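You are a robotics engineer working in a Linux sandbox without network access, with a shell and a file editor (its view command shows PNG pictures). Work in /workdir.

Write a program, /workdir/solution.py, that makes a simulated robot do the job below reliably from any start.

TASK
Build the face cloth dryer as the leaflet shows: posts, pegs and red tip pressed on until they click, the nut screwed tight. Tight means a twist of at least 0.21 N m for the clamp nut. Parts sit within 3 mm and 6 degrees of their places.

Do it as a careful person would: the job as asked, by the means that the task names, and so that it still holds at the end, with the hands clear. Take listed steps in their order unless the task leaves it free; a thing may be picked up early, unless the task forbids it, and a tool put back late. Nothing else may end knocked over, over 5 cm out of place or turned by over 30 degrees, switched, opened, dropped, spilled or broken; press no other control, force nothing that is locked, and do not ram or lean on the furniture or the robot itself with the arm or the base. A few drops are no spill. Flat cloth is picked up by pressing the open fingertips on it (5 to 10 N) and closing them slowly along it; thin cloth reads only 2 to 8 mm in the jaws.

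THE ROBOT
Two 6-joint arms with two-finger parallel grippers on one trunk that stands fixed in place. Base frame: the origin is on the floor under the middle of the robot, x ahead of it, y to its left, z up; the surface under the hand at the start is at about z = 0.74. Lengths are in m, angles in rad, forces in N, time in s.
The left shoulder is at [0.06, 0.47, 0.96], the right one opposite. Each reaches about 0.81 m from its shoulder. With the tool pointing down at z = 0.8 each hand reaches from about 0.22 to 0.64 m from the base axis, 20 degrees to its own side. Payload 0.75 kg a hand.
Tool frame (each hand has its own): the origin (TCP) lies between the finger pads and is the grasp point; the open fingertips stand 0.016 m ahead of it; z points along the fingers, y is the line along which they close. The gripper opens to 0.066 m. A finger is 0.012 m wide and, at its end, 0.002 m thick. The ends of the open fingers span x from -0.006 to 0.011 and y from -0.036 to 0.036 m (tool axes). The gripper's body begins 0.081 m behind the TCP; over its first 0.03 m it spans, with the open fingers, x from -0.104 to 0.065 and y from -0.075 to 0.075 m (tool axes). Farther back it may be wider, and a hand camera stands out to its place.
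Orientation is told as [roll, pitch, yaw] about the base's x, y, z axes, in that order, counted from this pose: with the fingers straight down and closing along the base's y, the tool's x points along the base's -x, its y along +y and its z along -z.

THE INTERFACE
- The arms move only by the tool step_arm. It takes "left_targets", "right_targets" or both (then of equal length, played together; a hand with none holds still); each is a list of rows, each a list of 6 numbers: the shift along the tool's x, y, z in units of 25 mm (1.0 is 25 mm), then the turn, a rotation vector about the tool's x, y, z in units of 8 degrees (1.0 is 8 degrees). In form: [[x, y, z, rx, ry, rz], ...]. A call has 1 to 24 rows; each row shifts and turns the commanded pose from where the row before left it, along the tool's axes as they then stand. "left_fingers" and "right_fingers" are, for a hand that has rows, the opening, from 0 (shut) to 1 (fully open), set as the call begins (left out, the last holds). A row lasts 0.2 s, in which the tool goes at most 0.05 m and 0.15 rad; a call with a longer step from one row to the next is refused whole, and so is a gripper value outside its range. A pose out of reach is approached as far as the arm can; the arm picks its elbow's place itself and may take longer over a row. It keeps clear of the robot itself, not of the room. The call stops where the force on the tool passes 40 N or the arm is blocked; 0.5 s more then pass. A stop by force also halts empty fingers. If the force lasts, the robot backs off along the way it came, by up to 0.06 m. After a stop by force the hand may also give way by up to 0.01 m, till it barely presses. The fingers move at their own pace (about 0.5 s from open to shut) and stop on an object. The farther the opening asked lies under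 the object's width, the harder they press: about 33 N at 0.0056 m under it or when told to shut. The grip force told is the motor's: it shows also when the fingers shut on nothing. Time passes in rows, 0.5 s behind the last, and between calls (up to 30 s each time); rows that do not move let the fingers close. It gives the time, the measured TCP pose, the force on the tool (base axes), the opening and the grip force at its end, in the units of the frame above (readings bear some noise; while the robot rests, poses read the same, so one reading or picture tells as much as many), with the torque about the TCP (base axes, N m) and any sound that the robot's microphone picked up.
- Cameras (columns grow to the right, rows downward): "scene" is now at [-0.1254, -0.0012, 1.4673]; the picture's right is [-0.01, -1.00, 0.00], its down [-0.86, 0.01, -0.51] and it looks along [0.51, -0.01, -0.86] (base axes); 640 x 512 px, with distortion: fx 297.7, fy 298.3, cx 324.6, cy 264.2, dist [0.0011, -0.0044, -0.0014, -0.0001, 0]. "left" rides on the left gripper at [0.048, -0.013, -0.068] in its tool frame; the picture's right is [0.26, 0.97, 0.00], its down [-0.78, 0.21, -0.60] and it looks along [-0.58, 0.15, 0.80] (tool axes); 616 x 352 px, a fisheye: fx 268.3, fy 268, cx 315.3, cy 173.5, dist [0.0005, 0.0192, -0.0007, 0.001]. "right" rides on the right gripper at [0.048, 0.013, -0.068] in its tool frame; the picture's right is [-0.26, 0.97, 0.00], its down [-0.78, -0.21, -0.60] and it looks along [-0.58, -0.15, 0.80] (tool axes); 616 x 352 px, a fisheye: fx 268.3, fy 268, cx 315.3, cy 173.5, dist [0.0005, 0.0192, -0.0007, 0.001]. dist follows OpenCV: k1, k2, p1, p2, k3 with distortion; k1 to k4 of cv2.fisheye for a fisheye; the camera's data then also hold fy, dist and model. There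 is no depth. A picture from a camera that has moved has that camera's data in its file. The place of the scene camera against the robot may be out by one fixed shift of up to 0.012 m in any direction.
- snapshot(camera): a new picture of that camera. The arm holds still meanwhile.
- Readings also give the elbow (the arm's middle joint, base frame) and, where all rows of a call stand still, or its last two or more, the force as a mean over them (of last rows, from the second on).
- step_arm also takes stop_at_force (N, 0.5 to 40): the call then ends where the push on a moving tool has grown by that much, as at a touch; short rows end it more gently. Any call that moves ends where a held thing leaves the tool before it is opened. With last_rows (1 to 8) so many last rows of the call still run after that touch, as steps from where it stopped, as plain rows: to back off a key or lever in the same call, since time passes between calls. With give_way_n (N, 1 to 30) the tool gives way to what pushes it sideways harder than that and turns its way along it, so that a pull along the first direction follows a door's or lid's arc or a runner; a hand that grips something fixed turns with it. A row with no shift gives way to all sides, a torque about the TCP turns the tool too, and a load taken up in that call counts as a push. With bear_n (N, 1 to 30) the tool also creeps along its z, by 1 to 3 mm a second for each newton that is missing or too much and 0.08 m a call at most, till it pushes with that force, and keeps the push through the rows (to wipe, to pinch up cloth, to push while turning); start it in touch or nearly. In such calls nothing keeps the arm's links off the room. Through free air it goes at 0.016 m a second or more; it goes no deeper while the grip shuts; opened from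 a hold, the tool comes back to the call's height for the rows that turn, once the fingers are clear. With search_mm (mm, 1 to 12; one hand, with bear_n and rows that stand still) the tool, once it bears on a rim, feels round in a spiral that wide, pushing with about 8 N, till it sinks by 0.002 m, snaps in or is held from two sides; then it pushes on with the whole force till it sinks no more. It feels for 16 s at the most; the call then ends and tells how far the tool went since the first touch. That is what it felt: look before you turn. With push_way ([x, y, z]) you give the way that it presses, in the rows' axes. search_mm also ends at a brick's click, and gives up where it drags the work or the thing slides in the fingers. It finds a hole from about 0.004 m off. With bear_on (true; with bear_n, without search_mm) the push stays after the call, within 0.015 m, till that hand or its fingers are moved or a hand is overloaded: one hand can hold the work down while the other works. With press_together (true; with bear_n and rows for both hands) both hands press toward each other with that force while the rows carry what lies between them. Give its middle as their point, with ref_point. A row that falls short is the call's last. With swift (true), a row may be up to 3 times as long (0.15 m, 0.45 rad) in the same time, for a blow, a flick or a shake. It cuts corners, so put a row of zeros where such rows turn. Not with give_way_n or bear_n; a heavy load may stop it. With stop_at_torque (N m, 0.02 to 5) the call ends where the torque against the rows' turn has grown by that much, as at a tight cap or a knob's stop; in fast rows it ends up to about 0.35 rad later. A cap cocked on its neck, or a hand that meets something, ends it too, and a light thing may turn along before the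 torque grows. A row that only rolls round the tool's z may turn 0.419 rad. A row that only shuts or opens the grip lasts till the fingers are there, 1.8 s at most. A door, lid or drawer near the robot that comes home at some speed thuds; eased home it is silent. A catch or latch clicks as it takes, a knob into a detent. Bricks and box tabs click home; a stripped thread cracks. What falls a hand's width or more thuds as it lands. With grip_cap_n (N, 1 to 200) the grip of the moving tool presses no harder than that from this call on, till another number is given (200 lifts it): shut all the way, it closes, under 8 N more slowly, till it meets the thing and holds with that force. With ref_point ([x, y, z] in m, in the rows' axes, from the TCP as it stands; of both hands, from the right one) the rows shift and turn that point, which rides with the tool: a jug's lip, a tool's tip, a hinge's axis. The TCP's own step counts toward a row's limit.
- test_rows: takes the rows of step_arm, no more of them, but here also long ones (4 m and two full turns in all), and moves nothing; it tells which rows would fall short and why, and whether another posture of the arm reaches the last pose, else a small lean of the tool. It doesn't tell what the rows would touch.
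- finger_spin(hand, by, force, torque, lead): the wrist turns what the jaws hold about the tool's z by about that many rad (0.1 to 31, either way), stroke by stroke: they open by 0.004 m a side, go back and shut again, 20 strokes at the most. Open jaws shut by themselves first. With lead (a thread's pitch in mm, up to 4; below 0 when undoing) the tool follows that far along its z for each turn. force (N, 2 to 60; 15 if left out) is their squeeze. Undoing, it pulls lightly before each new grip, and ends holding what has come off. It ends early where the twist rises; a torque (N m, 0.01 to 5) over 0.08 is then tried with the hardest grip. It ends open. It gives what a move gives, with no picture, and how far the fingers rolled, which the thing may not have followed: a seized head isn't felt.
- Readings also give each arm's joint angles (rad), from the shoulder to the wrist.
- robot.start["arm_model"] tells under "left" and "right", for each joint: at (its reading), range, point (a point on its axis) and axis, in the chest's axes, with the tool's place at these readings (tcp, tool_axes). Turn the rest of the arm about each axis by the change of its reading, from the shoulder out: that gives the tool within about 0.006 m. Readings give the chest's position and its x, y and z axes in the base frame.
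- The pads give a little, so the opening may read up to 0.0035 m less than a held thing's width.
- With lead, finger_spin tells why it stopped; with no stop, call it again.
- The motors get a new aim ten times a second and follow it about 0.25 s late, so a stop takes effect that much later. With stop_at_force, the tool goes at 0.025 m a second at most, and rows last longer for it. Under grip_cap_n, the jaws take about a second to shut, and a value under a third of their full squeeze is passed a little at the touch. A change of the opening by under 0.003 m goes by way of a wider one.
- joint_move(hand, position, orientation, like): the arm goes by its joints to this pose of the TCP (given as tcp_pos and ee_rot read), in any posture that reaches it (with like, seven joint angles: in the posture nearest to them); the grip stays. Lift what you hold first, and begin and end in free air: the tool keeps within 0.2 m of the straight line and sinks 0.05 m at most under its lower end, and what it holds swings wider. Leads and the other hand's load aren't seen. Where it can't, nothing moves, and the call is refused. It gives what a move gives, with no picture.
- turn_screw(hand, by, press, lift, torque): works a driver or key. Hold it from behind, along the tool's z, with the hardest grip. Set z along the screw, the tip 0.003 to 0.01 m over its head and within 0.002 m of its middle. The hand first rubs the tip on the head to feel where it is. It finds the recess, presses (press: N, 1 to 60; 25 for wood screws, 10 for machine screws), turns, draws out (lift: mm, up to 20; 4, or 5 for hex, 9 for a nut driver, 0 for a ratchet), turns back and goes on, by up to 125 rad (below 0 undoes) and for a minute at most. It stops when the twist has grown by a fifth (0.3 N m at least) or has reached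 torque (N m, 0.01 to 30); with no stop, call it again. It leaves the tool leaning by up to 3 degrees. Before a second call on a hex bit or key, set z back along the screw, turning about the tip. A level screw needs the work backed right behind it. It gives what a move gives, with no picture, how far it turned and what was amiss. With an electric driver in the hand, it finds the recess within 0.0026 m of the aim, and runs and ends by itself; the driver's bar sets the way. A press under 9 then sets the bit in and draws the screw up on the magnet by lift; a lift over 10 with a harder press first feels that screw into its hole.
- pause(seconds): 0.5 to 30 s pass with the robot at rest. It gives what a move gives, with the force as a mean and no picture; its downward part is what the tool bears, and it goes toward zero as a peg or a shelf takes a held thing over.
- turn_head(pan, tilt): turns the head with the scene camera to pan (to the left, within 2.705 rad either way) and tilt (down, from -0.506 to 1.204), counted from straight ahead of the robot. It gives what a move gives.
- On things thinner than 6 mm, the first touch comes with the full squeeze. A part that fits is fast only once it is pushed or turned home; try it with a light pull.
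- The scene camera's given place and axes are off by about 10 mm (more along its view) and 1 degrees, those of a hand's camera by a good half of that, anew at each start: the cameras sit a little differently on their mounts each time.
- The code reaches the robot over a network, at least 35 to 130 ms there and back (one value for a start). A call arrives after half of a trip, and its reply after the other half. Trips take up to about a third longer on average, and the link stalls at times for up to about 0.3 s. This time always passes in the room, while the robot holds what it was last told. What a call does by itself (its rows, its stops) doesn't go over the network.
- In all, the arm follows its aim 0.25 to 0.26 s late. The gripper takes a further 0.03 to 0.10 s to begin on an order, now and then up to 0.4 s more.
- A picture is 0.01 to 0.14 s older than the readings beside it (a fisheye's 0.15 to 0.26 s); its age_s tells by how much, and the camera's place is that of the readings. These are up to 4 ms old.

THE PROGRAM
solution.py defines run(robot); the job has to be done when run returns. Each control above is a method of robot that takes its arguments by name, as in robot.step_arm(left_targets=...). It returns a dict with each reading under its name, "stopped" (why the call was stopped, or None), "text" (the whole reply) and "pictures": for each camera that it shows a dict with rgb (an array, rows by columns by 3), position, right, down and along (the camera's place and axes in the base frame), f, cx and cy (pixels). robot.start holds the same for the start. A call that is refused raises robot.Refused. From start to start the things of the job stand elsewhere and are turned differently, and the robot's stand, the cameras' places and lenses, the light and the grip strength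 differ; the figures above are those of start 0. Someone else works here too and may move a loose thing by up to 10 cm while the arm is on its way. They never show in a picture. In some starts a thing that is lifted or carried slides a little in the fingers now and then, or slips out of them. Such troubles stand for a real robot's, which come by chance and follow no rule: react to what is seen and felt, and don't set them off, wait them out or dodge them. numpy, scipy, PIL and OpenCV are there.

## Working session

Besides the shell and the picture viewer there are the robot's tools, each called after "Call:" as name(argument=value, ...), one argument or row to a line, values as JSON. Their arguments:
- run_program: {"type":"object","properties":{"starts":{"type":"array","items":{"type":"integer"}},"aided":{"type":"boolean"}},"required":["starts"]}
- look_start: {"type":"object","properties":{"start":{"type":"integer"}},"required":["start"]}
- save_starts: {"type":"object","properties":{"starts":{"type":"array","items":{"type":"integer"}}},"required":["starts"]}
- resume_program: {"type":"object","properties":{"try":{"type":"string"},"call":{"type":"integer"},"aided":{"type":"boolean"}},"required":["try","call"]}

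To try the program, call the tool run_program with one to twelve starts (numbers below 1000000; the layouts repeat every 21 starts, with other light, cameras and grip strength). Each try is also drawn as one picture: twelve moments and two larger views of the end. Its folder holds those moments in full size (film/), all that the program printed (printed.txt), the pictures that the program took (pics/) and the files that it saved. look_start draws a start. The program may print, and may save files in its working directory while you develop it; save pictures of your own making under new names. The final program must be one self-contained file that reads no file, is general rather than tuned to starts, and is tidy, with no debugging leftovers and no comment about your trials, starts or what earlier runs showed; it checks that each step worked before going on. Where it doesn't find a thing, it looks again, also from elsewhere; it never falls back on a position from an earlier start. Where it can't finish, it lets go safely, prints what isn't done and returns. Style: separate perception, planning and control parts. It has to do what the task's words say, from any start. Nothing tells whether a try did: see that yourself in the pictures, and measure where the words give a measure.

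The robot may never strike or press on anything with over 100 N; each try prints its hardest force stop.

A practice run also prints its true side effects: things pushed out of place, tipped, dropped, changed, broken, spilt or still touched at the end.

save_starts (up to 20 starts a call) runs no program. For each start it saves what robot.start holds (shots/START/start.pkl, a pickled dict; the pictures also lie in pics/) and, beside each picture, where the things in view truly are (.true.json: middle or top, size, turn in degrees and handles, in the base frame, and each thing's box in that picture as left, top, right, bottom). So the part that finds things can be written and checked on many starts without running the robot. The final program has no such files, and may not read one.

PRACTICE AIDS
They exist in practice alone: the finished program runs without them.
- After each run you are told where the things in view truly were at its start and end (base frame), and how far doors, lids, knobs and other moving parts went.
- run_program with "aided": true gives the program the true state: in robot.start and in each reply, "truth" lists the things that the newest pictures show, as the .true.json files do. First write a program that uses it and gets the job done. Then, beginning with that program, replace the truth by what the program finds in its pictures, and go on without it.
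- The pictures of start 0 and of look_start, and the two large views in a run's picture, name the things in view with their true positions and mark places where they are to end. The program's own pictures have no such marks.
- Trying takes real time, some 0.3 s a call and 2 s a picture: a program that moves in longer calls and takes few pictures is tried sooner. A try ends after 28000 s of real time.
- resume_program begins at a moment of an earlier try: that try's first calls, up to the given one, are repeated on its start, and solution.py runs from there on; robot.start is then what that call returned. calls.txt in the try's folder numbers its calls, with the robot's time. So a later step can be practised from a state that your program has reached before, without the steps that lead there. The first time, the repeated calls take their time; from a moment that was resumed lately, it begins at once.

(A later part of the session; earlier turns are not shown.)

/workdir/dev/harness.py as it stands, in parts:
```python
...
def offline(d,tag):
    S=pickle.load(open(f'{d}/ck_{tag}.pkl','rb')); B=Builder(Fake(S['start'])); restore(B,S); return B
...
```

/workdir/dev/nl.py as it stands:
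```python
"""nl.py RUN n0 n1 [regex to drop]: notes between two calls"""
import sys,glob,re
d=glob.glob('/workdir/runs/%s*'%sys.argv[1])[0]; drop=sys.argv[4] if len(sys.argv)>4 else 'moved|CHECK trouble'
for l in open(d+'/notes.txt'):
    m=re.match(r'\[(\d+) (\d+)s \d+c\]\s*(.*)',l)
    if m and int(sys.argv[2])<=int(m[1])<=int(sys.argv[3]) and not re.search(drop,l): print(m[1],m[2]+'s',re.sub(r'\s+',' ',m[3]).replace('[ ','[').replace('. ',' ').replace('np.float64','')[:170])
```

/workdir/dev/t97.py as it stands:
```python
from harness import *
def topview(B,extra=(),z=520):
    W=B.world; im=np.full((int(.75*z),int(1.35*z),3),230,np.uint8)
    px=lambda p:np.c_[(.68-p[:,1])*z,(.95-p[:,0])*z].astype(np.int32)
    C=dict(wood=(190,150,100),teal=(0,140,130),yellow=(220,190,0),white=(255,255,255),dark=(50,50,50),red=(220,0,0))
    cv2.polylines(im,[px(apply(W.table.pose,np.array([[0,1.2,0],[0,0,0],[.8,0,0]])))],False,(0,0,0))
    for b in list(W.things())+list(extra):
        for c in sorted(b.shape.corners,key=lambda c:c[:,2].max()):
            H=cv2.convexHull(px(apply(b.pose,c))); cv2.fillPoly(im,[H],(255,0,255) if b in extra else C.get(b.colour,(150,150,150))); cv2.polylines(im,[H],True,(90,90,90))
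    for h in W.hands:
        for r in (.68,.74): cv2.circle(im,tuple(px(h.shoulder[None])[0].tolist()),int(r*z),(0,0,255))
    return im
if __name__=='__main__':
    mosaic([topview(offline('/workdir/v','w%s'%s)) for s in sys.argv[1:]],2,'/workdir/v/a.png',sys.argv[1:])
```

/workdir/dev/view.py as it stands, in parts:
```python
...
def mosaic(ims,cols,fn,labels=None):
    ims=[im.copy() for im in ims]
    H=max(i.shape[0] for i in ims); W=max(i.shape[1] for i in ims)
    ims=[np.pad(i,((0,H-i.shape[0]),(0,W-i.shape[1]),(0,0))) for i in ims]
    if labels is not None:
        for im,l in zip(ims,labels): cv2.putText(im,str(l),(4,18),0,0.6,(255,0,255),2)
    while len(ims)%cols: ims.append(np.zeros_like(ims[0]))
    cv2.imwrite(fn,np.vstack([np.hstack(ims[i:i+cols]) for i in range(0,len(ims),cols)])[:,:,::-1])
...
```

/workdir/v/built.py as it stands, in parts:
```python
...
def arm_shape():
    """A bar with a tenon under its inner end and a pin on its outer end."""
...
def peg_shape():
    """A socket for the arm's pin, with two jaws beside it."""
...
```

View /workdir/v/a.png

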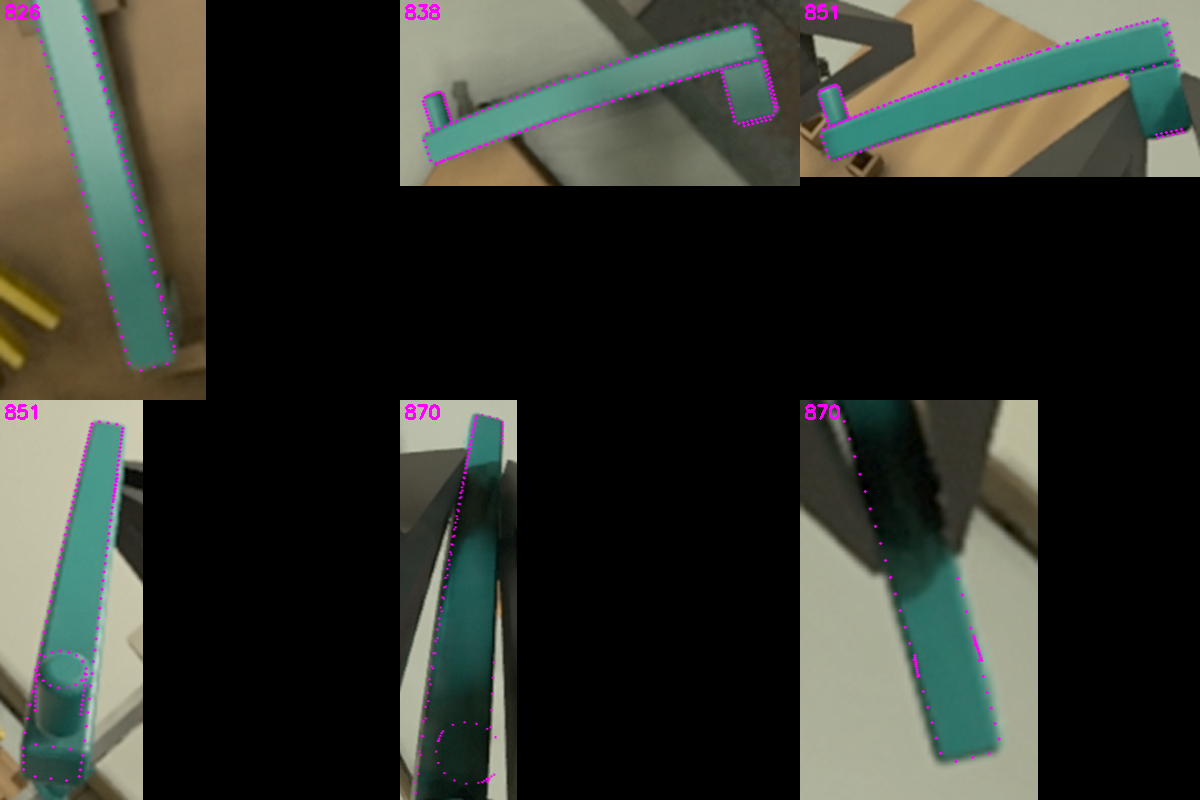

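```bash
cd /workdir/dev; python nl.py 029_start12 895 1160 'moved|fits|CHECK trouble|push|hover|touch|board' | cut -c1-130; python - <<'E'
from t97 import *
d='/workdir/runs/029_start12'
print(np.round([R[2] for R in arm_shape().rests],2)); print(np.round([R[2] for R in peg_shape().rests],2))
mosaic([topview(offline(d,t)) for t in ('survey','foot','arm2','arm4')],2,'/workdir/v/a.png',['survey','foot','arm2','arm4'])
E
```

```text
895 1488s search ['arm'] [0.344 0.173] [0.589 0.453]
915 1530s search ['arm'] [0.344 -0.659] [0.827 0.519]
947 1589s pick arm 2.72 right [[1.42, 0.35], [1.42, 0.35], [1.42, 0.35]]
949 1595s look arm 0.76 [-0.3 -0.3 0.8 0.4 0.4 0 ]
953 1600s grip arm right miss [1.3 0 0.1] width 9.0/9.9
954 1602s direct inf handover 2.52
960 1614s meet arm 0.63 [2.3 1.7 -0.6 -0.1 0.5 1 ]
966 1621s grip arm left miss [-1 -0.7 0.5] width 8.7/8.6
968 1624s direct inf handover 1.57
978 1640s meet arm 0.58 [5.3 3.4 -0 1.6 -1.5 2.1]
983 1646s grip arm right miss [-0.2 -0.4 -0.2] width 8.8/8.6
985 1649s direct 0.17 handover 2.51
998 1671s joint [0.59 0.73] [-0.9 -3.6 -1.3 -0.4 0.5 1.2] astray [-1.7 -0.5 39.2 0.8 2.5 -0.9]
1001 1674s joint [0.52 0.74] [0.3 -1.1 0 -0.2 -0 0.1] astray [-0.1 -1.7 19.8 -0.4 0.1 -0.3]
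1009 1687s joint [0.43 0.73] [-0 1.2 0.5 0.8 -0.2 -1.5] astray [-0.4 -1.2 0.1 0.3 0.4 -0.3]
1009 1687s joint [0.43 0.75] [0.1 1.2 0.5 0.8 -0.2 -1.7] astray [-0.4 -1.2 0.1 0.3 0.4 -0.3]
1009 1687s !! the arm and the hub are not seen as expected
1013 1692s joint [0.56 0.78] [-0.1 0.6 0.9 0.1 -0 -1.6] astray [-0.1 -0.6 0.3 -3.3 2.5 -0.1]
1013 1692s RESULT arm clicks 0 [-0.1 -0.6 0.3 -3.3 2.5 -0.1]
1013 1692s CHECK arm3
1013 1692s pick arm 2.83 right [[1.42, 0.51], [1.42, 0.51], [1.42, 0.51]]
1017 1704s look arm 0.81 [0.1 -0.1 -0.3 0.6 3.1 -0.1]
1022 1710s grip arm right miss [-0.9 -0.4 0.2] width 9.0/9.9
1023 1712s direct 1.98 handover 2.68
1032 1734s joint [0.72 0.69] [1.4 0.1 -0.1 0.4 -0.5 -0.2] astray [-1.4 -0.1 33.5 0.1 1.5 0.6]
1035 1735s joint [0.65 0.72] [-0.8 -1 0.6 -0.4 0.4 -0.1] astray [-1.3 -0.2 24.3 0.2 -0.3 0.2]
1045 1750s joint [0.8 0.79] [0.8 -1.9 0.4 -0.7 0.4 1.7] astray [0.5 0.2 -0.4 -0.9 0.1 -0 ]
1049 1754s joint [0.74 0.86] [-1.1 1.3 -0 0.6 -0.1 -0.1] astray [0.1 -0.5 -0.1 0.2 2.4 0.2]
1049 1754s RESULT arm clicks 0 [0.1 -0.5 -0.1 0.2 2.4 0.2]
1049 1754s CHECK arm4
1049 1754s pick arm 3.29 right [[1.55, 0.55], [1.55, 0.55], [1.55, 0.55]]
1055 1785s look arm 0.87 [-3.8 -97.3 8.8 -160.7 8.4 27.5]
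1055 1785s pick arm 1.39 right [[1.55, 0.55], [1.55, 0.55], [1.55, 0.55]]
1058 1792s look arm 0.60 [1.2 -0.9 7.1 9.9 176.9 -2.9]
1058 1792s pick arm 3.00 right [[1.55, 0.55], [1.55, 0.55], [1.55, 0.55]]
1062 1800s look arm 0.98 [-1.4 0.4 -7.7 -8.7 -175.2 6 ]
1062 1800s pick arm 1.32 right [[1.55, 0.55], [1.55, 0.55], [1.55, 0.55]]
1065 1807s look arm 0.66 [1.8 -0.2 7.6 8.6 176.7 -6.5]
1065 1807s pick arm 2.92 right [[1.55, 0.55], [1.55, 0.55], [1.55, 0.55]]
1069 1811s look arm 0.66 [-1.3 -0.2 -10.6 9.2 172.4 -4.5]
1069 1811s pick arm 1.38 right [[1.55, 0.55], [1.55, 0.55], [1.55, 0.55]]
1072 1814s look arm 0.51 [0.4 0.5 8.1 9.5 175.7 -3.8]
1072 1814s !! trying again: the arm is not where it was seen
1074 1817s search ['arm', 'arm'] [0.392 -0.431] [0.672 -0.151]
1091 1858s search ['arm', 'arm'] [0.344 -0.659] [0.827 0.519]
1120 1919s pick arm 1.37 right [[1.55, 0.55], [1.55, 0.55], [1.55, 0.55]]
1123 1927s look arm 0.65 [0.9 0.9 0.9 -0.7 3.5 0.5]
1129 1934s grip arm right miss [0 0.3 0.1] width 8.9/8.6
1130 1936s direct 0.40 handover 2.53
1135 1946s joint [0.76 0.79] [-0.7 0.6 -0.6 0.1 0.3 -0.3] astray [0.6 2.1 35 0.1 -1.6 0.6]
1138 1949s joint [0.76 0.76] [-0.2 0.8 -0.3 0.3 0 0.1] astray [1.2 1.3 21.6 -0.2 -0.4 0.1]
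1149 1965s joint [0.67 0.72] [-0.4 -0.2 -0.1 0.2 0.4 -4.1] astray [-0.8 -0.2 0.9 -0.1 -1.1 3.4]
1153 1969s joint [0.64 0.74] [1 0 0.1 -0.3 -0.4 0.1] astray [0.4 0.2 1.3 1.9 0.8 0.2]
1153 1969s RESULT arm clicks 0 [0.4 0.2 1.3 1.9 0.8 0.2]
1153 1969s CHECK arm5
1153 1969s !! trying again: no arm is to be found
1156 1979s search ['arm'] [0.344 -0.659] [0.827 0.519]
[[ 0.    0.    1.  ]
 [-0.01 -1.    0.  ]
 [-0.01  1.    0.  ]
 [ 0.11  0.   -0.99]
 [ 1.    0.    0.  ]
 [-0.12 -0.64  0.76]
 [-0.12  0.64  0.76]
 [-0.98  0.   -0.19]]
[[ 0.    0.    1.  ]
 [-0.11  0.99  0.01]
 [-0.11 -0.99  0.01]
 [-1.    0.    0.05]
 [ 0.88  0.    0.47]
 [ 0.67  0.   -0.74]
 [-0.    0.   -1.  ]
 [ 0.77  0.52  0.36]]
```

View /workdir/v/a.png

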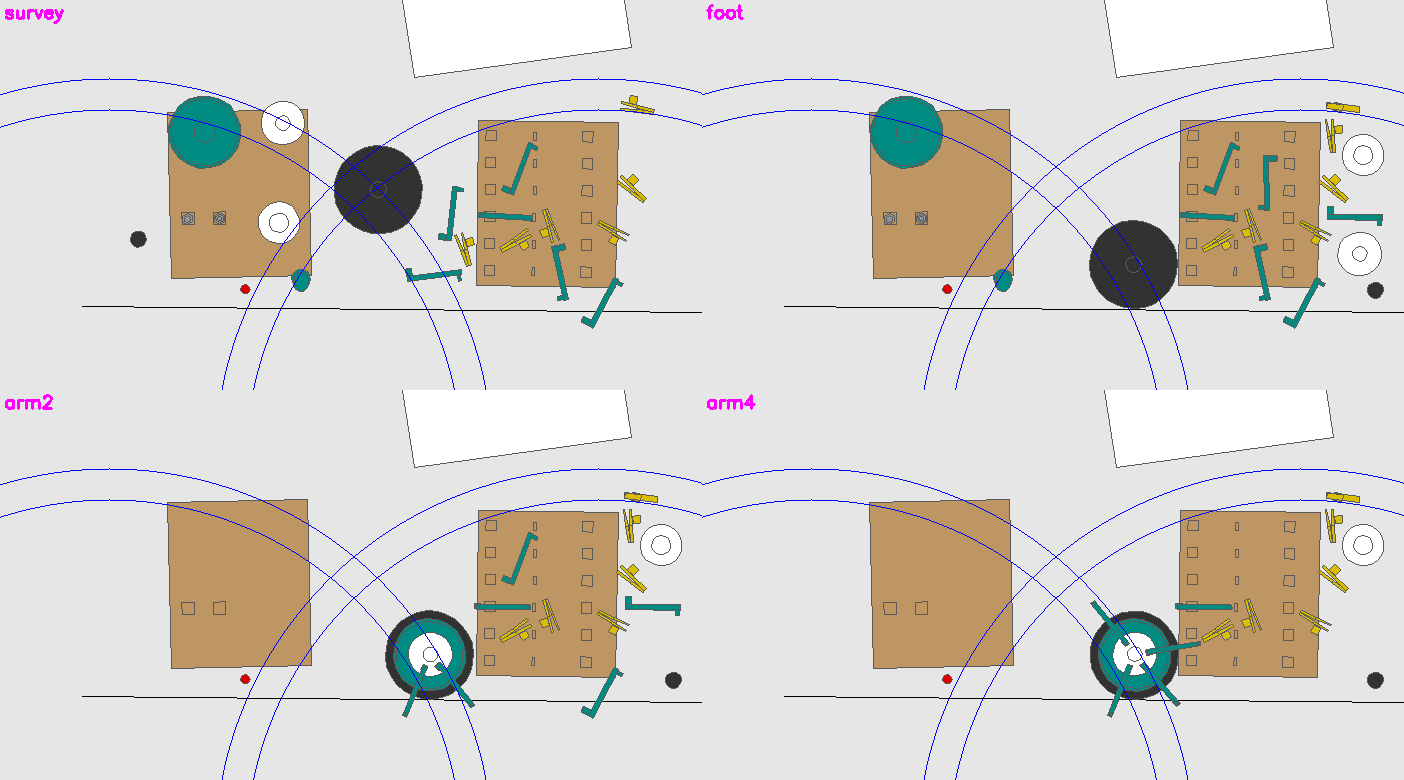

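```bash
cd /workdir; cat src/d_vision.py
```

```text
# ======================================================================
# Perception: cameras, pictures and the fitting of shapes to their edges
# ======================================================================

TINTS = ("teal", "yellow", "red")


class Rig:
    """Where a camera truly is. A hand's rig also knows the errors of its arm's readings.

    Its errors: six joint offsets, a shift of the base, and a twist of the camera on its mount.
    """

    HAND_SIGMA = np.r_[np.array([.5, .5, .5, 1., 1.5, 6.]) * DEG, [1 * MM] * 3, [6 * MM] * 3, [1 * DEG] * 3]
    HEAD_SIGMA = np.r_[[1e-7] * 9, [10 * MM] * 3, [1 * DEG] * 3]

    def __init__(self, mount, chain=None):
        self.chain, self.nominal_mount = chain, mount
        self.errors = np.zeros(15)
        self.sigma = self.HAND_SIGMA if chain else self.HEAD_SIGMA
        self.white = np.full(3, 150.0)

    @property
    def mount(self):
        return nudge(self.nominal_mount, self.errors[9:])

    def tool(self, joints_read):
        if not self.chain:
            return np.eye(4)
        return shift(*self.errors[6:9]) @ self.chain.tool(joints_read + self.errors[:6])

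    def sensitivity(self, joints_read):
        """How the tool and the camera move with the errors: twists about the base's origin."""
        tool, camera = np.zeros((6, 15)), np.zeros((6, 15))
        T = self.tool(joints_read)
        if self.chain:
            tool[:, :6] = self.chain.jacobian(joints_read + self.errors[:6], -self.errors[6:9])
            tool[:3, 6:9] = np.eye(3)
        camera[:, 9:] = about_origin((T @ self.mount)[:3, 3]) @ np.kron(np.eye(2), T[:3, :3])
        return tool, tool + camera


def about_origin(point):
    """The matrix that restates a twist about this point as a twist about the origin."""
    M = np.eye(6)
    M[:3, 3:] = np.cross(np.eye(3), point)
    return M


def camera_frame(data):
    u, _, v = np.linalg.svd(np.c_[data["right"], data["down"], data["along"]])
    return frame(u @ v, data["position"])


def ramp(x, zero, one):
    return np.clip((x - zero) / (one - zero), 0, 1)


class Picture:
    """A picture with its lens, its colours, and the parts of the robot that are in the way."""

    def __init__(self, data, rig, joints_read=None, opening=0.0, other_hands=()):
        self.rgb, self.rig, self.joints_read, self.opening = data["rgb"], rig, joints_read, opening
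        self.focal = np.array([data["f"], data.get("fy", data["f"])])
        self.middle = np.array([data["cx"], data["cy"]])
        self.warp, self.fisheye = np.array(data["dist"]), data["model"] == "fisheye"
        self.size = np.array(self.rgb.shape[1::-1])
        self.other_hands = list(other_hands)
        self.jitter = np.zeros(6)
        self.luma_chroma = cv2.cvtColor(self.rgb.astype(np.float32), cv2.COLOR_RGB2YCrCb)
        self.refresh()

    def refresh(self):
        """Redo what depends on the rig: the colour maps and the mask of the hand's own fingers."""
        self._colours, self._nearness = {}, None
        self.in_lens = np.ones(self.rgb.shape[:2], bool)
        if self.fisheye:
            lit = np.argwhere(cv2.blur(self.rgb.max(2), (3, 3)) > 30)[::7, ::-1]
            v, u = np.indices(self.in_lens.shape)
            reach = min(np.linalg.norm(lit - self.middle, axis=1).max(initial=0), 1.15 * self.focal[0]) - 6
            self.in_lens = np.hypot(u - self.middle[0], v - self.middle[1]) < reach
        self.in_lens[:3], self.in_lens[-3:], self.in_lens[:, :3], self.in_lens[:, -3:] = (False,) * 4
        self.clear = self.in_lens & ~self._fingers() if self.rig.chain else self.in_lens

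    def _fingers(self):
        mask = np.zeros(self.rgb.shape[:2], np.uint8)
        for side in finger_frames(self.opening):
            for outline in FINGER_SKINS:
                seen = apply(inv(self.rig.mount) @ side, outline)
                pixels = self.pixels(seen[seen[:, 2] > 2 * MM])
                if len(pixels) > 2:
                    cv2.fillConvexPoly(mask, cv2.convexHull(pixels.round().astype(np.int32)), 1)
        return cv2.dilate(mask, np.ones((7, 7), np.uint8)) > 0

    @property
    def tool(self):
        return nudge(self.rig.tool(self.joints_read), self.jitter)

    @property
    def pose(self):
        return self.tool @ self.rig.mount

    def pixels(self, points):
        """Where points given in the camera's frame show."""
        k = self.warp
        if self.fisheye:
            r = np.maximum(np.hypot(points[:, 0], points[:, 1]), 1e-9)
            angle = np.minimum(np.arctan2(r, points[:, 2]), 1.6)
            a2 = angle * angle
            flat = points[:, :2] * (angle * (1 + a2 * (k[0] + a2 * (k[1] + a2 * (k[2] + a2 * k[3])))) / r)[:, None]
        else:
            x = np.clip(points[:, :2] / np.maximum(points[:, 2:], 1e-6), -2, 2)
            r2, xy = (x * x).sum(1, keepdims=True), x[:, :1] * x[:, 1:]
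            flat = x * (1 + r2 * (k[0] + r2 * (k[1] + r2 * k[4]))) + 2 * xy * k[2:4] + (r2 + 2 * x * x) * k[3:1:-1]
        return flat * self.focal + self.middle

    def project(self, points):
        return self.pixels(apply(inv(self.pose), points))

    def lookup(self, image, pixels):
        at = np.clip(pixels.round().astype(int), 0, self.size - 1)
        return image[at[..., 1], at[..., 0]]

    def colour(self, name):
        """How surely each pixel has this colour, from 0 to 1, against the table's own shade."""
        if name not in self._colours:
            level = (cv2.GaussianBlur(self.rgb.astype(np.float32), (0, 0), 0.6) + 4) / self.rig.white.astype(np.float32)
            red, blue = np.log(level[..., 0] / level[..., 1]), np.log(level[..., 2] / level[..., 1])
            light, plain = level.mean(2), ramp(np.hypot(red, blue), 0.4, 0.25)
            self._colours[name] = {
                "teal": lambda: ramp(red, -0.15, -0.5) * ramp(blue, -0.7, -0.4) * ramp(level[..., 1], 0.08, 0.16),
                "yellow": lambda: ramp(blue + 1.5 * red, -0.15, -0.55) * ramp(red, -0.1, 0.05) * ramp(light, 0.1, 0.2),
                "red": lambda: ramp(red + 0.7 * np.minimum(blue, 0), 0.25, 0.6) * ramp(level[..., 0], 0.15, 0.3),
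                "wood": lambda: ramp(red, 0.12, 0.28) * ramp(blue, -0.12, -0.3) * ramp(light, 0.08, 0.16),
                "white": lambda: ramp(red, 0.26, 0.18) * ramp(np.abs(blue), 0.35, 0.25) * np.maximum(
                    ramp(red, 0.02, 0.055) * ramp(light, 0.55, 0.72), ramp(light, 1.25, 1.4)),
                "dark": lambda: plain * ramp(light, 0.68, 0.52),
                "table": lambda: ramp(np.hypot(2 * red, blue), 0.16, 0.08) * ramp(light, 0.5, 0.65) * ramp(light, 1.4, 1.2),
            }[name]().astype(np.float32)
        return self._colours[name]

    def profiles(self, image, pixels, normals, steps):
        """The image along each normal, at these steps from its pixel."""
        total = 0
        for aside in (-0.8, 0.0, 0.8):
            at = (pixels + aside * normals[:, ::-1] * [1, -1])[:, None] + normals[:, None] * steps[None, :, None]
            at = at.astype(np.float32)
            total = total + cv2.remap(image, at[..., 0], at[..., 1], cv2.INTER_LINEAR, borderMode=cv2.BORDER_REPLICATE)
        return total / 3

    @cached_property
    def slopes(self):
        smooth = cv2.GaussianBlur(self.luma_chroma, (0, 0), 0.6)
        return [cv2.Scharr(smooth, -1, *order, scale=1 / 32) for order in ((1, 0), (0, 1))]

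    def edge_nearness(self):
        """For eight directions of the normal: 255 on a clear edge of that direction, fading with distance."""
        if self._nearness is not None:
            return self._nearness
        du, dv = self.slopes
        gain = 150 / self.rig.white.mean() / (cv2.GaussianBlur(self.luma_chroma[..., 0], (0, 0), 0.6) + 10)
        squares = np.array([(np.cos(a) * du + np.sin(a) * dv) ** 2 @ [1, 4, 4] * gain for a in np.arange(8) * np.pi / 8], np.float32)
        most, near = squares.max(0) + 1e-9, np.ones((3, 3), np.uint8)
        crest = ramp(10 * np.sqrt(most), 0.8, 4) * ramp(most / cv2.dilate(most, near), 0.4, 0.9)
        maps = np.where(self.clear, crest * (squares / most) ** 4, 0.3).astype(np.float32)
        for layer in maps:
            for _ in range(9):
                np.maximum(layer, 0.72 * cv2.dilate(layer, near), out=layer)
        self._nearness = (255 * maps).astype(np.uint8)
        return self._nearness

    def alignment(self, pixels, normals):
        """How well edges of the picture run through these pixels and across their normals, from 0 to 1."""
        at = (pixels + grid([-0.8, -0.8, 0], [0.81, 0.81, 0], 0.8).reshape(-1, 1, 3)[..., :2]).astype(np.float32)
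        du, dv = (cv2.remap(slope, at[..., 0], at[..., 1], cv2.INTER_LINEAR) for slope in self.slopes)
        across, total = (du * normals[:, :1] + dv * normals[:, 1:]) ** 2 @ [1, 4, 4], (du ** 2 + dv ** 2) @ [1, 4, 4] + 1e-6
        return (np.tanh(np.sqrt(total) / 4) * (across / total) ** 6).mean(1).max()

    def find_edges(self, pixels, normals, reach):
        """The distance along each normal to a clear edge near by, and its weight."""
        steps = np.arange(-reach - 1.5, reach + 1.51, 0.5)
        profile = self.profiles(self.luma_chroma, pixels, normals, steps)
        slope, steps = (profile[:, 3:] - profile[:, :-3]) / 1.5, (steps[3:] + steps[:-3]) / 2
        gain = 150 / self.rig.white.mean()
        strength = 10 * np.sqrt(gain * (slope ** 2 @ [1, 4, 4]) / (profile[:, 1:-2, 0] + 10))
        inner = strength[:, 1:-1]
        peak = (inner >= strength[:, :-2]) & (inner > strength[:, 2:])
        score = np.where(peak, np.sqrt(inner) * np.exp(-0.5 * (steps[1:-1] / (0.7 * reach)) ** 2), 0)
        row, best = np.arange(len(pixels)), score.argmax(1) + 1
        a, b, c = (strength[row, best + i] for i in (-1, 0, 1))
        found = steps[best] + 0.5 * np.clip(0.5 * (a - c) / np.minimum(a - 2 * b + c, -1e-6), -1, 1)
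        return found, np.where(score.max(1) > 0, ramp(b, 1.5, 6.5), 0)

    def find_border(self, pixels, normals, reach, inside, outside, known):
        """The distance along each outward normal to where one map gives way to another, and its weight."""
        steps = np.arange(-reach - 3.0, reach + 3.1)
        valid = self.lookup(known, pixels[:, None] + normals[:, None] * steps[None, :, None])
        within, beyond = (self.profiles(image, pixels, normals, steps) * valid for image in (inside, outside))
        within = (within[:, :-6] + within[:, 1:-5] + within[:, 2:-4]) / 3
        beyond = (beyond[:, 4:-2] + beyond[:, 5:-1] + beyond[:, 6:]) / 3
        steps, match = steps[3:-3], within * beyond
        row, best = np.arange(len(pixels)), (match * (1 - 0.5 * np.abs(steps) / reach)).argmax(1)
        return steps[best], ramp(match[row, best], 0.15, 0.6)


class Body:
    """A thing with a shape, a colour and a pose in the base frame."""

    def __init__(self, name, shape, colour=None, pose=None):
        self.name, self.shape, self.colour, self.pose = name, shape, colour, pose
        self.members = [self]

    def moved(self, pose):
        return Body(self.name, self.shape, self.colour, pose)

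    @property
    def middle(self):
        return apply(self.pose, self.shape.middle)


def together(bodies):
    """One rigid body that stands for these, in the frame of the first."""
    shape = Shape(0)
    for body in bodies:
        shape.include(body.shape, inv(bodies[0].pose) @ body.pose)
    whole = Body(bodies[0].name, shape.done(), bodies[0].colour if len(bodies) == 1 else None, bodies[0].pose)
    whole.members, shape.symmetry = bodies, bodies[0].shape.symmetry
    return whole


class Edges:
    """The samples of a shape's edges that one picture can show."""

    def __init__(self, picture, shape, pose, blockers=(), outline_only=False, known=None):
        camera = picture.pose
        eye, to_camera = apply(inv(pose), camera[:3, 3]), inv(camera) @ pose
        points, outward, seen, outline = shape.edges_from(eye)
        keep = np.flatnonzero(seen & outline if outline_only else seen)
        local = apply(to_camera, points[keep])
        pixels, depth = picture.pixels(local), np.linalg.norm(local, axis=1)
        along = picture.pixels(local + 1e-4 * shape.tangent[keep] @ to_camera[:3, :3].T) - pixels
        out = picture.pixels(local + 1e-4 * outward[keep] @ to_camera[:3, :3].T) - pixels
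        normals = unit(along[:, ::-1] * [1, -1])
        normals *= np.sign((normals * out).sum(1, keepdims=True) + 1e-12)
        good = np.linalg.norm(along, axis=1) > 0.25e-4 * picture.focal[0] / depth
        self.facing = int(good.sum())
        good &= picture.lookup(picture.clear if known is None else known, pixels)
        if good.any():
            good[good] = ~shape.hides(points[keep[good]], eye)
        world = apply(pose, points[keep])
        for other in blockers:
            if good.any():
                back = inv(other.pose)
                good[good] = ~other.shape.hides(apply(back, world[good]), apply(back, camera[:3, 3]), 0.3 * MM)
        self.index, self.outline = keep[good], outline[keep[good]]
        self.points, self.pixels, self.normals = world[good], pixels[good], normals[good]
        moved = [picture.pixels(local[good] + 1e-5 * axis) for axis in camera[:3, :3]]
        self.motion = (np.stack(moved, 2) - self.pixels[..., None]) / 1e-5
        self.gradient = np.einsum("ij,ijk->ik", self.normals, self.motion)

    def __len__(self):
        return len(self.points)

    def response(self, pivot):
        """How far each sample moves along its normal, in pixels, for a twist about the pivot."""
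        return np.c_[self.gradient, np.cross(self.points - pivot, self.gradient)]

    def shares(self, pivot):
        """Weights that add up to 1; samples that tell what few others tell weigh more."""
        effects = self.response(pivot) * np.repeat([2 * MM, 3 * DEG], 3)
        leverage = (effects @ np.linalg.inv(effects.T @ effects + 3 * np.eye(6)) * effects).sum(1)
        return 0.6 * leverage / leverage.sum() + 0.4 / len(self)


def in_the_way(picture, body, others):
    """Those of the other bodies that may hide some of this one."""
    eye = picture.pose[:3, 3]
    sight = body.middle - eye
    found = []
    for other in list(others) + picture.other_hands:
        if other is not body and other.pose is not None:
            share = np.clip((other.middle - eye) @ sight / (sight @ sight), 0, 1)
            if np.linalg.norm(other.middle - eye - share * sight) < other.shape.radius + share * body.shape.radius:
                found.append(other)
    return found


def spread(millimetres, degrees, axes=np.eye(3)):
    """The covariance of a twist, from its spreads along and about these axes."""
    both = np.kron(np.eye(2), axes)
    sigma = np.r_[np.broadcast_to(millimetres, 3) * MM, np.broadcast_to(degrees, 3) * DEG]
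    return both @ np.diag(sigma ** 2) @ both.T


def best_twist(picture, edges, body, doubt, rng):
    """Of the twists about the body's middle that the doubt allows, the one that best matches its edges."""
    motion = np.concatenate([edges.motion, np.cross((edges.points - body.middle)[:, None], edges.motion)], 2)
    direction = np.round(np.arctan2(*edges.normals.T[::-1]) / np.pi * 8).astype(int) % 8
    worth, stiffness = min(70, 0.7 * len(edges)) * edges.shares(body.middle), np.linalg.inv(doubt)
    tinted = body.colour in TINTS
    tint = 0.3 + 0.7 * ramp(picture.colour(body.colour), 0.1, 0.5) if tinted else None
    inward = (-2 * edges.normals * edges.outline[:, None]).round().astype(int)

    def score(twists):
        at = edges.pixels + (twists @ motion.reshape(-1, 6).T).reshape(len(twists), -1, 2)
        at = np.clip(at + 0.5, 2, picture.size - 3).astype(int)
        match = picture.edge_nearness()[direction, at[..., 1], at[..., 0]] / np.float32(255)
        if tinted:
            match *= tint[at[..., 1] + inward[:, 1], at[..., 0] + inward[:, 0]]
        return match @ worth - 2 * np.sqrt(1 + (twists @ stiffness * twists).sum(1))

    effects = edges.response(body.middle)
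    twists = rng.normal(size=(2500, 6)) @ np.linalg.cholesky(doubt).T * rng.uniform(0, 2, (2500, 1))
    scores = score(twists)
    for keep, pixels in ((200, 3), (140, 2.5), (100, 2), (70, 1.5), (50, 1), (35, 1), (25, 0.7), (15, 0.5)):
        scatter = np.linalg.inv(stiffness + effects.T @ effects / len(effects) / pixels ** 2)
        steps = rng.normal(size=(keep, 14, 6)) @ np.linalg.cholesky(scatter).T * rng.random((keep, 14, 1))
        steps[:, 0] = 0
        tried = twists[np.argsort(-scores)[:keep], None] + steps
        scores = score(tried.reshape(-1, 6)).reshape(keep, -1)
        twists, scores = tried[np.arange(keep), scores.argmax(1)], scores.max(1)
    return twists[scores.argmax()]


class Fit:
    """A joint least-squares fit of bodies, and if asked of the rigs, to the edges in some pictures.

    Each body comes with the covariance of its pose, about its middle. Each picture may be off its
    rig's prediction by a small jitter, but for the anchor, in whose frame the result is then exact.
    """

    JITTER = np.array([0.3 * MM] * 3 + [0.1 * DEG] * 3)
    SAMPLES_WORTH = 60

    def __init__(self, pictures, doubts, others=(), rigs=(), anchor=None, steady=False, jitter=1):
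        self.pictures, self.bodies, self.others, self.rigs = list(pictures), list(doubts), list(others), list(rigs)
        self.first_poses = [self._centred(body) for body in self.bodies]
        blocks = [np.linalg.inv(doubts[body]) for body in self.bodies]
        self.loose = [] if steady else [p for p in self.pictures if p is not anchor]
        blocks += [np.diag((jitter * self.JITTER) ** -2)] * len(self.loose)
        blocks += [np.diag(rig.sigma ** -2) for rig in self.rigs]
        ends = np.cumsum([len(block) for block in blocks])
        self.columns = {id(thing): np.arange(end - len(block), end)
                        for thing, block, end in zip(self.bodies + self.loose + self.rigs, blocks, ends)}
        self.prior = block_diag(*blocks)
        self.information = self.prior
        self.unmatched = []

    @staticmethod
    def _centred(body):
        return frame(body.pose[:3, :3], body.middle)

    def _measure(self, picture, shape, pose, colour, reach, blockers, known=None):
        edges = Edges(picture, shape, pose, blockers, outline_only=colour is not None, known=known)
        if len(edges) < 6:
            return None
        if colour is None:
            found, weight = picture.find_edges(edges.pixels, edges.normals, reach)
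        else:
            inside = picture.colour(colour)
            outside = picture.colour("table") if colour == "wood" else 1 - inside
            found, weight = picture.find_border(edges.pixels, edges.normals, reach, inside, outside,
                                                picture.clear if known is None else known)
        return edges, found, weight * min(1.0, self.SAMPLES_WORTH / len(edges))

    def _terms(self, reach, by_colour):
        """Per picture and body: the unknowns concerned, their effects, the offsets found, their weights."""
        for picture in self.pictures:
            rig_moves = picture.rig.sensitivity(picture.joints_read) if picture.rig in self.rigs else None
            for body in self.bodies:
                if (by_colour and body.colour is None) or (picture, body) in self.unmatched:
                    continue
                blockers = in_the_way(picture, body, self.bodies + self.others)
                seen = self._measure(picture, body.shape, body.pose, body.colour if by_colour else None, reach, blockers)
                if seen:
                    edges, found, weight = seen
                    columns, effects = [self.columns[id(body)]], [edges.response(body.middle)]
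                    if picture in self.loose:
                        columns.append(self.columns[id(picture)])
                        effects.append(-edges.response(picture.tool[:3, 3]))
                    if rig_moves:
                        columns.append(self.columns[id(picture.rig)])
                        effects.append(-edges.response(np.zeros(3)) @ rig_moves[1])
                    yield np.concatenate(columns), np.hstack(effects), found, weight
            if rig_moves and picture.rig.chain:
                yield from self._finger_terms(picture, rig_moves, reach, by_colour)

    def _finger_terms(self, picture, rig_moves, reach, by_colour):
        for side in finger_frames(picture.opening):
            seen = self._measure(picture, FINGER, picture.tool @ side, "dark" if by_colour else None,
                                 reach, (), picture.in_lens)
            if seen:
                edges, found, weight = seen
                effects = edges.response(np.zeros(3)) @ (rig_moves[0] - rig_moves[1])
                yield self.columns[id(picture.rig)], effects, found, weight / len(self.pictures)

    def _step(self, reach, by_colour):
        terms = list(self._terms(reach, by_colour))
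        drift = [offset(self._centred(body), first) for body, first in zip(self.bodies, self.first_poses)]
        drift = np.concatenate(drift + [p.jitter for p in self.loose] + [rig.errors for rig in self.rigs])
        step = np.zeros(len(drift))
        for scale in reach * np.array([0.7, 0.4, 0.3, 0.3]):
            self.information, pull = self.prior.copy(), -self.prior @ drift
            for columns, effects, found, weight in terms:
                misfit = (found - effects @ step[columns]) / scale
                weighted = effects.T * (weight / (1 + misfit ** 2) ** 2 / max(0.35 * reach, 0.4) ** 2)
                self.information[np.ix_(columns, columns)] += weighted @ effects
                pull[columns] += weighted @ found
            step = np.linalg.solve(self.information, pull)
        self._take(step)

    def _take(self, step):
        for body in self.bodies:
            body.pose = nudge(self._centred(body), step[self.columns[id(body)]]) @ shift(*-body.shape.middle)
        for picture in self.loose:
            picture.jitter = picture.jitter + step[self.columns[id(picture)]]
        for rig in self.rigs:
            rig.errors = rig.errors + step[self.columns[id(rig)]]

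    def lock_on(self, rng):
        """Match each body in each picture in turn, searching as widely as the earlier matches leave room."""
        self.unmatched = list(product(self.pictures, self.bodies))
        for picture in self.pictures:
            for body in self.bodies:
                self.unmatched.remove((picture, body))
                edges = Edges(picture, body.shape, body.pose, in_the_way(picture, body, self.bodies + self.others))
                if len(edges) < 12:
                    continue
                relative = np.zeros((6, len(self.prior)))
                relative[:, self.columns[id(body)]] = np.eye(6)
                if picture in self.loose:
                    relative[:, self.columns[id(picture)]] = -about_origin(picture.tool[:3, 3] - body.middle)
                gain = np.linalg.solve(self.information, relative.T)
                doubt = relative @ gain
                twist = best_twist(picture, edges, body, doubt + spread(0.3, 0.3), rng)
                self._take(gain @ np.linalg.solve(doubt, twist))
                self.run((), (2, 1.5))
        return self

    def run(self, by_colour=(), by_edges=(3, 2, 1.5, 1.2)):
        """Steps with these reaches in pixels: first to the borders of colours, then to all edges."""
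        for reach in by_colour:
            self._step(reach, True)
        for reach in by_edges:
            self._step(reach, False)
        return self

    def covariance(self, body):
        columns = self.columns[id(body)]
        return np.linalg.inv(self.information)[np.ix_(columns, columns)]


def turn_of_holes(pictures, body, others):
    """By how much a body with six-sided holes is turned from its pose, where a picture shows that plainly; else 0."""
    turns, plainest = np.arange(0, 60, 4) * DEG, (0.45, 0.0)
    for picture in pictures:
        blockers, scores = in_the_way(picture, body, others), []
        for turn in turns:
            edges = Edges(picture, body.shape, body.pose @ frame(rz(turn)), blockers)
            rim = body.shape.kind[edges.index] == 1
            if rim.sum() < 18:
                break
            scores.append(picture.alignment(edges.pixels[rim], edges.normals[rim]))
        else:
            phase = np.angle((scores - np.min(scores)) ** 3 @ np.exp(6j * turns))
            plainest = max(plainest, (np.ptp(scores) * (max(scores) > 0.75), phase / 6))
    return plainest[1]


def support(pictures, body, others=()):
    """The share of a body's visible edges that the pictures confirm, and how many were visible."""
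    confirmed = visible = 0
    for picture in pictures:
        edges = Edges(picture, body.shape, body.pose, in_the_way(picture, body, others))
        if len(edges):
            found, weight = picture.find_edges(edges.pixels, edges.normals, 1.5)
            weight = weight * (np.abs(found) < 0.8)
            if body.colour not in (None, "white", "wood"):
                within = picture.lookup(picture.colour(body.colour), edges.pixels - 2 * edges.normals)
                weight = weight * np.where(edges.outline, ramp(within, 0.1, 0.4), 1)
            confirmed, visible = confirmed + weight @ edges.shares(body.middle) * len(edges), visible + len(edges)
    return confirmed / max(visible, 1), visible
```

```bash
cd /workdir; sed -n 1,215p src/e_search.py
```

```text
# ======================================================================
# Perception: finding things in pictures
# ======================================================================

def grid(low, high, spacing):
    axes = [np.arange(a, b + spacing / 2, spacing) for a, b in zip(low, high)]
    return np.stack(np.meshgrid(*axes, indexing="ij"), -1)


def rotations(vectors):
    return Rotation.from_rotvec(vectors).as_matrix()


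def ground_at(places, bodies, table):
    """The height of the table, or of a board among these bodies, at these places."""
    ground = np.full(places.shape[:-1], table)
    for board in (body for body in bodies if body.colour == "wood"):
        local = apply(inv(board.pose), places)[..., :2]
        ground[((local > board.shape.low[:2] + 2 * MM) & (local < board.shape.high[:2] - 2 * MM)).all(-1)] = board.pose[2, 3]
    return ground


def balance_white(rig, pictures, table):
    """Set the rig's white to the shade of the bare table."""
    points = grid([0.3, -0.55, table], [0.8, 0.55, table], 8 * MM).reshape(-1, 3)
    shades = []
    for picture in pictures:
        pixels = picture.project(points)
        shades.append(picture.lookup(cv2.blur(picture.rgb, (5, 5)), pixels[picture.lookup(picture.clear, pixels)]) + 4.0)
    shades = np.vstack(shades)
    tint = np.log(shades[:, [0, 2]] / shades[:, 1:2])
    plain = (np.abs(tint - [-0.05, -0.1]) < [0.35, 0.25]).all(1)
    plain &= shades[:, 1] > 0.6 * np.percentile(shades[plain, 1], 80)
    plain &= np.abs(tint[:, 0] - np.percentile(tint[plain, 0], 30)) < 0.03
    rig.white = np.median(shades[plain], 0)
    for picture in pictures:
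        picture.refresh()


def covered(picture, bodies, grow=2):
    """The mask of all that these bodies take up in the picture; of a board, only its sockets count."""
    mask = np.zeros(picture.clear.shape, np.uint8)
    to_camera = inv(picture.pose)
    for body in bodies:
        for skin in body.shape.coarse_skins[:-1 if body.colour == "wood" else None]:
            seen = apply(to_camera @ body.pose, skin)
            seen = seen[seen[:, 2] > 0.1 * np.linalg.norm(seen, axis=1)]
            if len(seen) > 2:
                cv2.fillConvexPoly(mask, cv2.convexHull(picture.pixels(seen).round().astype(np.int32)), 1)
    return cv2.dilate(mask, np.ones((2 * grow + 1,) * 2, np.uint8)) > 0


class Judge:
    """Rates rival poses of a body by how much of its colour they cover and how many edges they match."""

    def __init__(self, pictures, body, others):
        self.pictures, self.others, self.gains = pictures, [other for other in others if other is not body], []
        near = [other for other in self.others if np.linalg.norm(other.middle - body.middle) < 0.25]
        for picture in pictures if body.colour else ():
            shows = picture.colour(body.colour)
            alike = covered(picture, [other for other in near if other.colour == body.colour], 0)
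            before = covered(picture, [other for other in in_the_way(picture, body, near) if not behind(picture, other, body)])
            self.gains.append((picture, (shows * ~alike - (1 - shows) * ~before) * picture.clear))

    def coverage(self, trials):
        totals = np.array([sum(gain[covered(picture, [trial], 0)].sum() for picture, gain in self.gains) for trial in trials])
        return totals / max(totals.max(), 1)

    def merits(self, trials):
        return self.coverage(trials) + [support(self.pictures, trial, self.others)[0] for trial in trials]

    def reconsider(self, body):
        """Give the body that one of its lookalike poses which explains the pictures best."""
        trials = [body.moved(body.pose @ change) for change in body.shape.lookalikes]
        best = trials[:1] + [trials[1 + i] for i in np.argsort(-self.coverage(trials)[1:])[:3]]
        for trial in best[1:]:
            Fit(self.pictures, {trial: spread(3, 8)}, self.others, steady=True).run((), (3, 2, 1.5, 1.2))
        body.pose = best[np.argmax(self.merits(best) + 0.03 * np.eye(len(best))[0])].pose


def behind(picture, body, other):
    eye = picture.pose[:3, 3]
    return np.linalg.norm(body.middle - eye) > np.linalg.norm(other.middle - eye) + body.shape.radius


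def find_boards(picture, table, size=(317 * MM, 266 * MM), cell=4 * MM):
    """Frames at the middles of the two wooden boards, the left one first; None if not both show."""
    peaks = []
    plane = grid([-0.45, -0.9, 0], [0.45, 0.9, 0], cell)[:, :, 0]
    inner, outer = (tuple(int((side + grown) / cell) | 1 for side in size[::-1]) for grown in (0, 0.04))
    for yaw in np.arange(-30, 31, 1.5) * DEG:
        points = apply(frame(rz(yaw), (0.55, 0, table + 8 * MM)), plane)
        pixels = picture.project(points.reshape(-1, 3)).reshape(*plane.shape[:2], 2)
        gain = (picture.lookup(picture.colour("wood"), pixels) - picture.lookup(picture.colour("table"), pixels))
        gain = gain * picture.lookup(picture.clear, pixels)
        within, around = (cv2.boxFilter(gain, -1, box, normalize=False) for box in (inner, outer))
        score = within / np.prod(inner) - (around - within) / (np.prod(outer) - np.prod(inner))
        for _ in range(2):
            best = np.unravel_index(score.argmax(), score.shape)
            peaks.append((score[best], frame(rz(yaw), points[best])))
            score[:, max(best[1] - inner[0], 0):best[1] + inner[0]] = -1
    peaks.sort(key=lambda peak: -peak[0])
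    second = next(peak for peak in peaks if np.linalg.norm((peak[1] - peaks[0][1])[:3, 3]) > size[1])
    return sorted([peaks[0][1], second[1]], key=lambda T: -T[1, 3]) if second[0] > 0.6 else None


def find_leaflet(picture, shape, table, rack):
    """The pose behind the rack at which the card's face best covers white, with bare table round it."""
    _, y1, z1 = shape.high
    slope = shape.corners[0][shape.corners[0][:, 2].argmax(), 0] / z1
    face = np.array([[z * slope, y, z] for z in np.linspace(0.01, z1 / 2, 5) for y in np.linspace(0.01 - y1, y1 - 0.01, 15)])
    around = np.array([[-0.012, y, 0] for y in np.linspace(-y1, y1, 20)] +
                      [[x, side * (y1 + 0.03), 0] for x in np.linspace(0, 0.06, 5) for side in (1, -1)])
    white, places = picture.colour("white"), grid([0.3, -0.2, 0], [0.5, 0.08, 0], 6 * MM).reshape(-1, 3)
    places = places + [*rack[:2, 3], table]
    best = (0, None)
    for yaw in np.arange(-14, 15, 2) * DEG:
        share = [picture.lookup(white, picture.project((places[:, None] + probes @ rz(yaw).T).reshape(-1, 3)))
                 .reshape(len(places), -1).mean(1) for probes in (face, around)]
        score = share[0] - 0.5 * share[1]
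        if score.max() > best[0]:
            best = (score.max(), frame(rz(yaw), places[score.argmax()]))
    return best[1]


def find_table_edge(pictures, guess, span):
    """A frame on the table's edge, with its x pointing into the table, from one that is roughly so."""
    plane = grid([-0.1, span[0], 0], [0.1, span[1], 0], 2 * MM)[:, ::10, 0]
    shows, sees = np.zeros(plane.shape[:2]), np.full(plane.shape[:2], 1e-3)
    for picture in pictures:
        pixels = picture.project(apply(guess, plane.reshape(-1, 3))).reshape(*plane.shape[:2], 2)
        shade = picture.lookup(picture.luma_chroma[..., 0], pixels) / picture.rig.white.mean()
        sees += picture.lookup(picture.clear, pixels)
        shows += picture.lookup(picture.clear, pixels) * ramp(shade, 0.4, 0.7)
    total = np.cumsum(shows / sees, 0)
    step = (total[16:] - 2 * total[8:-8] + total[:-16]) / 8 * (sees[:-16] > 0.5)
    x, y, _ = plane[step.argmax(0) + 8, np.arange(plane.shape[1])][step.max(0) > 0.4].T
    if len(x) < 6:
        return None
    slope = theilslopes(x, y)[0]
    return guess @ frame(rz(-slope), (np.median(x - slope * y), 0, 0))


class Finder:
    """Finds loose things of one shape and colour in a few pictures.

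    The pictures vote on which cells of space hold the colour, poses are tried against these cells,
    and the best ones are fitted to the edges in the pictures, which confirm them or not.
    """

    CELL = 1.5 * MM
    LIKELY, CERTAIN = 0.5, 0.65

    def __init__(self, pictures, known, table, rng):
        self.pictures, self.known, self.table, self.rng = pictures, list(known), table, rng

    def _weights(self, picture, points, pixels):
        return picture.lookup(self._free[picture], pixels) * ramp(np.linalg.norm(points - picture.pose[:3, 3], axis=1), 0.75, 0.25)

    def _votes(self, colour, points, pictures):
        shows, sees = np.zeros(len(points)), np.zeros(len(points))
        for picture in pictures:
            pixels = picture.project(points)
            weight = self._weights(picture, points, pixels)
            sees += weight
            shows += weight * picture.lookup(picture.colour(colour), pixels)
        return (shows / (sees + 0.15)) ** 2

    def _patches(self, colour, low, high):
        """Boxes on the table over which the colour shows, the largest first."""
        plane = grid([*low, 0], [*high, 0], 4 * MM)[:, :, 0]
        layers = [self._votes(colour, plane.reshape(-1, 3) + EZ * (self.table + height * MM), self.pictures)
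                  for height in (6, 16, 28)]
        marked = (np.max(layers, 0).reshape(plane.shape[:2]) > 0.4).astype(np.uint8)
        count, labels = cv2.connectedComponents(cv2.dilate(marked, np.ones((5, 5), np.uint8)))
        patches = [plane[(labels == i) & (marked > 0)] for i in range(1, count)]
        return sorted((patch for patch in patches if len(patch) > 4), key=len, reverse=True)

    def _guesses(self, body, patch, upright):
        """The few distinct poses that best fill the patch's cells."""
        shape, rng = body.shape, self.rng
        cell = max(self.CELL, shape.radius / 25)
        low = np.r_[patch.min(0)[:2] - 0.02, self.table - 0.015]
        cells = grid(low, np.r_[patch.max(0)[:2] + 0.02, self.table + 0.07], cell)
        patch = patch + EZ * self.table
        pictures = sorted(self.pictures, key=lambda p: -self._weights(p, patch, p.project(patch)).sum())[:6]
        coarse = self._votes(body.colour, cells[::2, ::2, ::2].reshape(-1, 3), pictures) > 0.1
        near = binary_dilation(coarse.reshape(cells[::2, ::2, ::2].shape[:3]))
        near = near[np.ix_(*(np.arange(n) // 2 for n in cells.shape[:3]))]
        filled = np.zeros(near.shape)
        filled[near] = self._votes(body.colour, cells[near], pictures)
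        filled[[0, -1]] = filled[:, [0, -1]] = filled[:, :, [0, -1]] = 0
        seeds = cells[(filled > 0.4) & (cells[..., 2] > self.table) & (cells[..., 2] < self.table + 0.05)]
        if len(seeds) < 5:
            return []
        inner, shell = shape.probes
        probes, ground = np.vstack([inner, shell]), ground_at(cells[:, :, 0], self.known, self.table)
        worth = np.r_[np.full(len(inner), 1 / len(inner)), np.full(len(shell), -0.5 / len(shell))]

        def score(R, p):
            if len(p) > 2000:
                return np.concatenate([score(R[i:i + 2000], p[i:i + 2000]) for i in range(0, len(p), 2000)])
            at = probes @ R.transpose(0, 2, 1) + p[:, None]
            i, j, k = np.clip(((at - low) / cell + 0.5).astype(int), 0, np.array(filled.shape) - 1).transpose(2, 0, 1)
            lowest = (at[..., 2] - ground[i, j])[:, :len(inner)].min(1)
            astray = 0.3 * ramp(lowest, 0, -6 * MM) + 0.2 * ramp(lowest, 5 * MM, 20 * MM) + 3 * (p[:, 2] - self.table - 0.015)
            astray = astray + upright * (ramp(R[:, 2, 2], 0.95, 0.8) + 0.1 * ramp(R[:, 2, 2], 1, 0.95) ** 0.5)
            return filled[i, j, k] @ worth - astray

        count = 4000 if upright else 30000
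        rests = shape.rests[:1] if upright else shape.rests
        R = rotations(rng.uniform(-np.pi, np.pi, (count, 1)) * EZ) @ rests[rng.integers(len(rests), size=count)]
        R = rotations(rng.normal(size=(count, 3)) * rng.choice([0, 0.1, 0.3], (count, 1))) @ R
```

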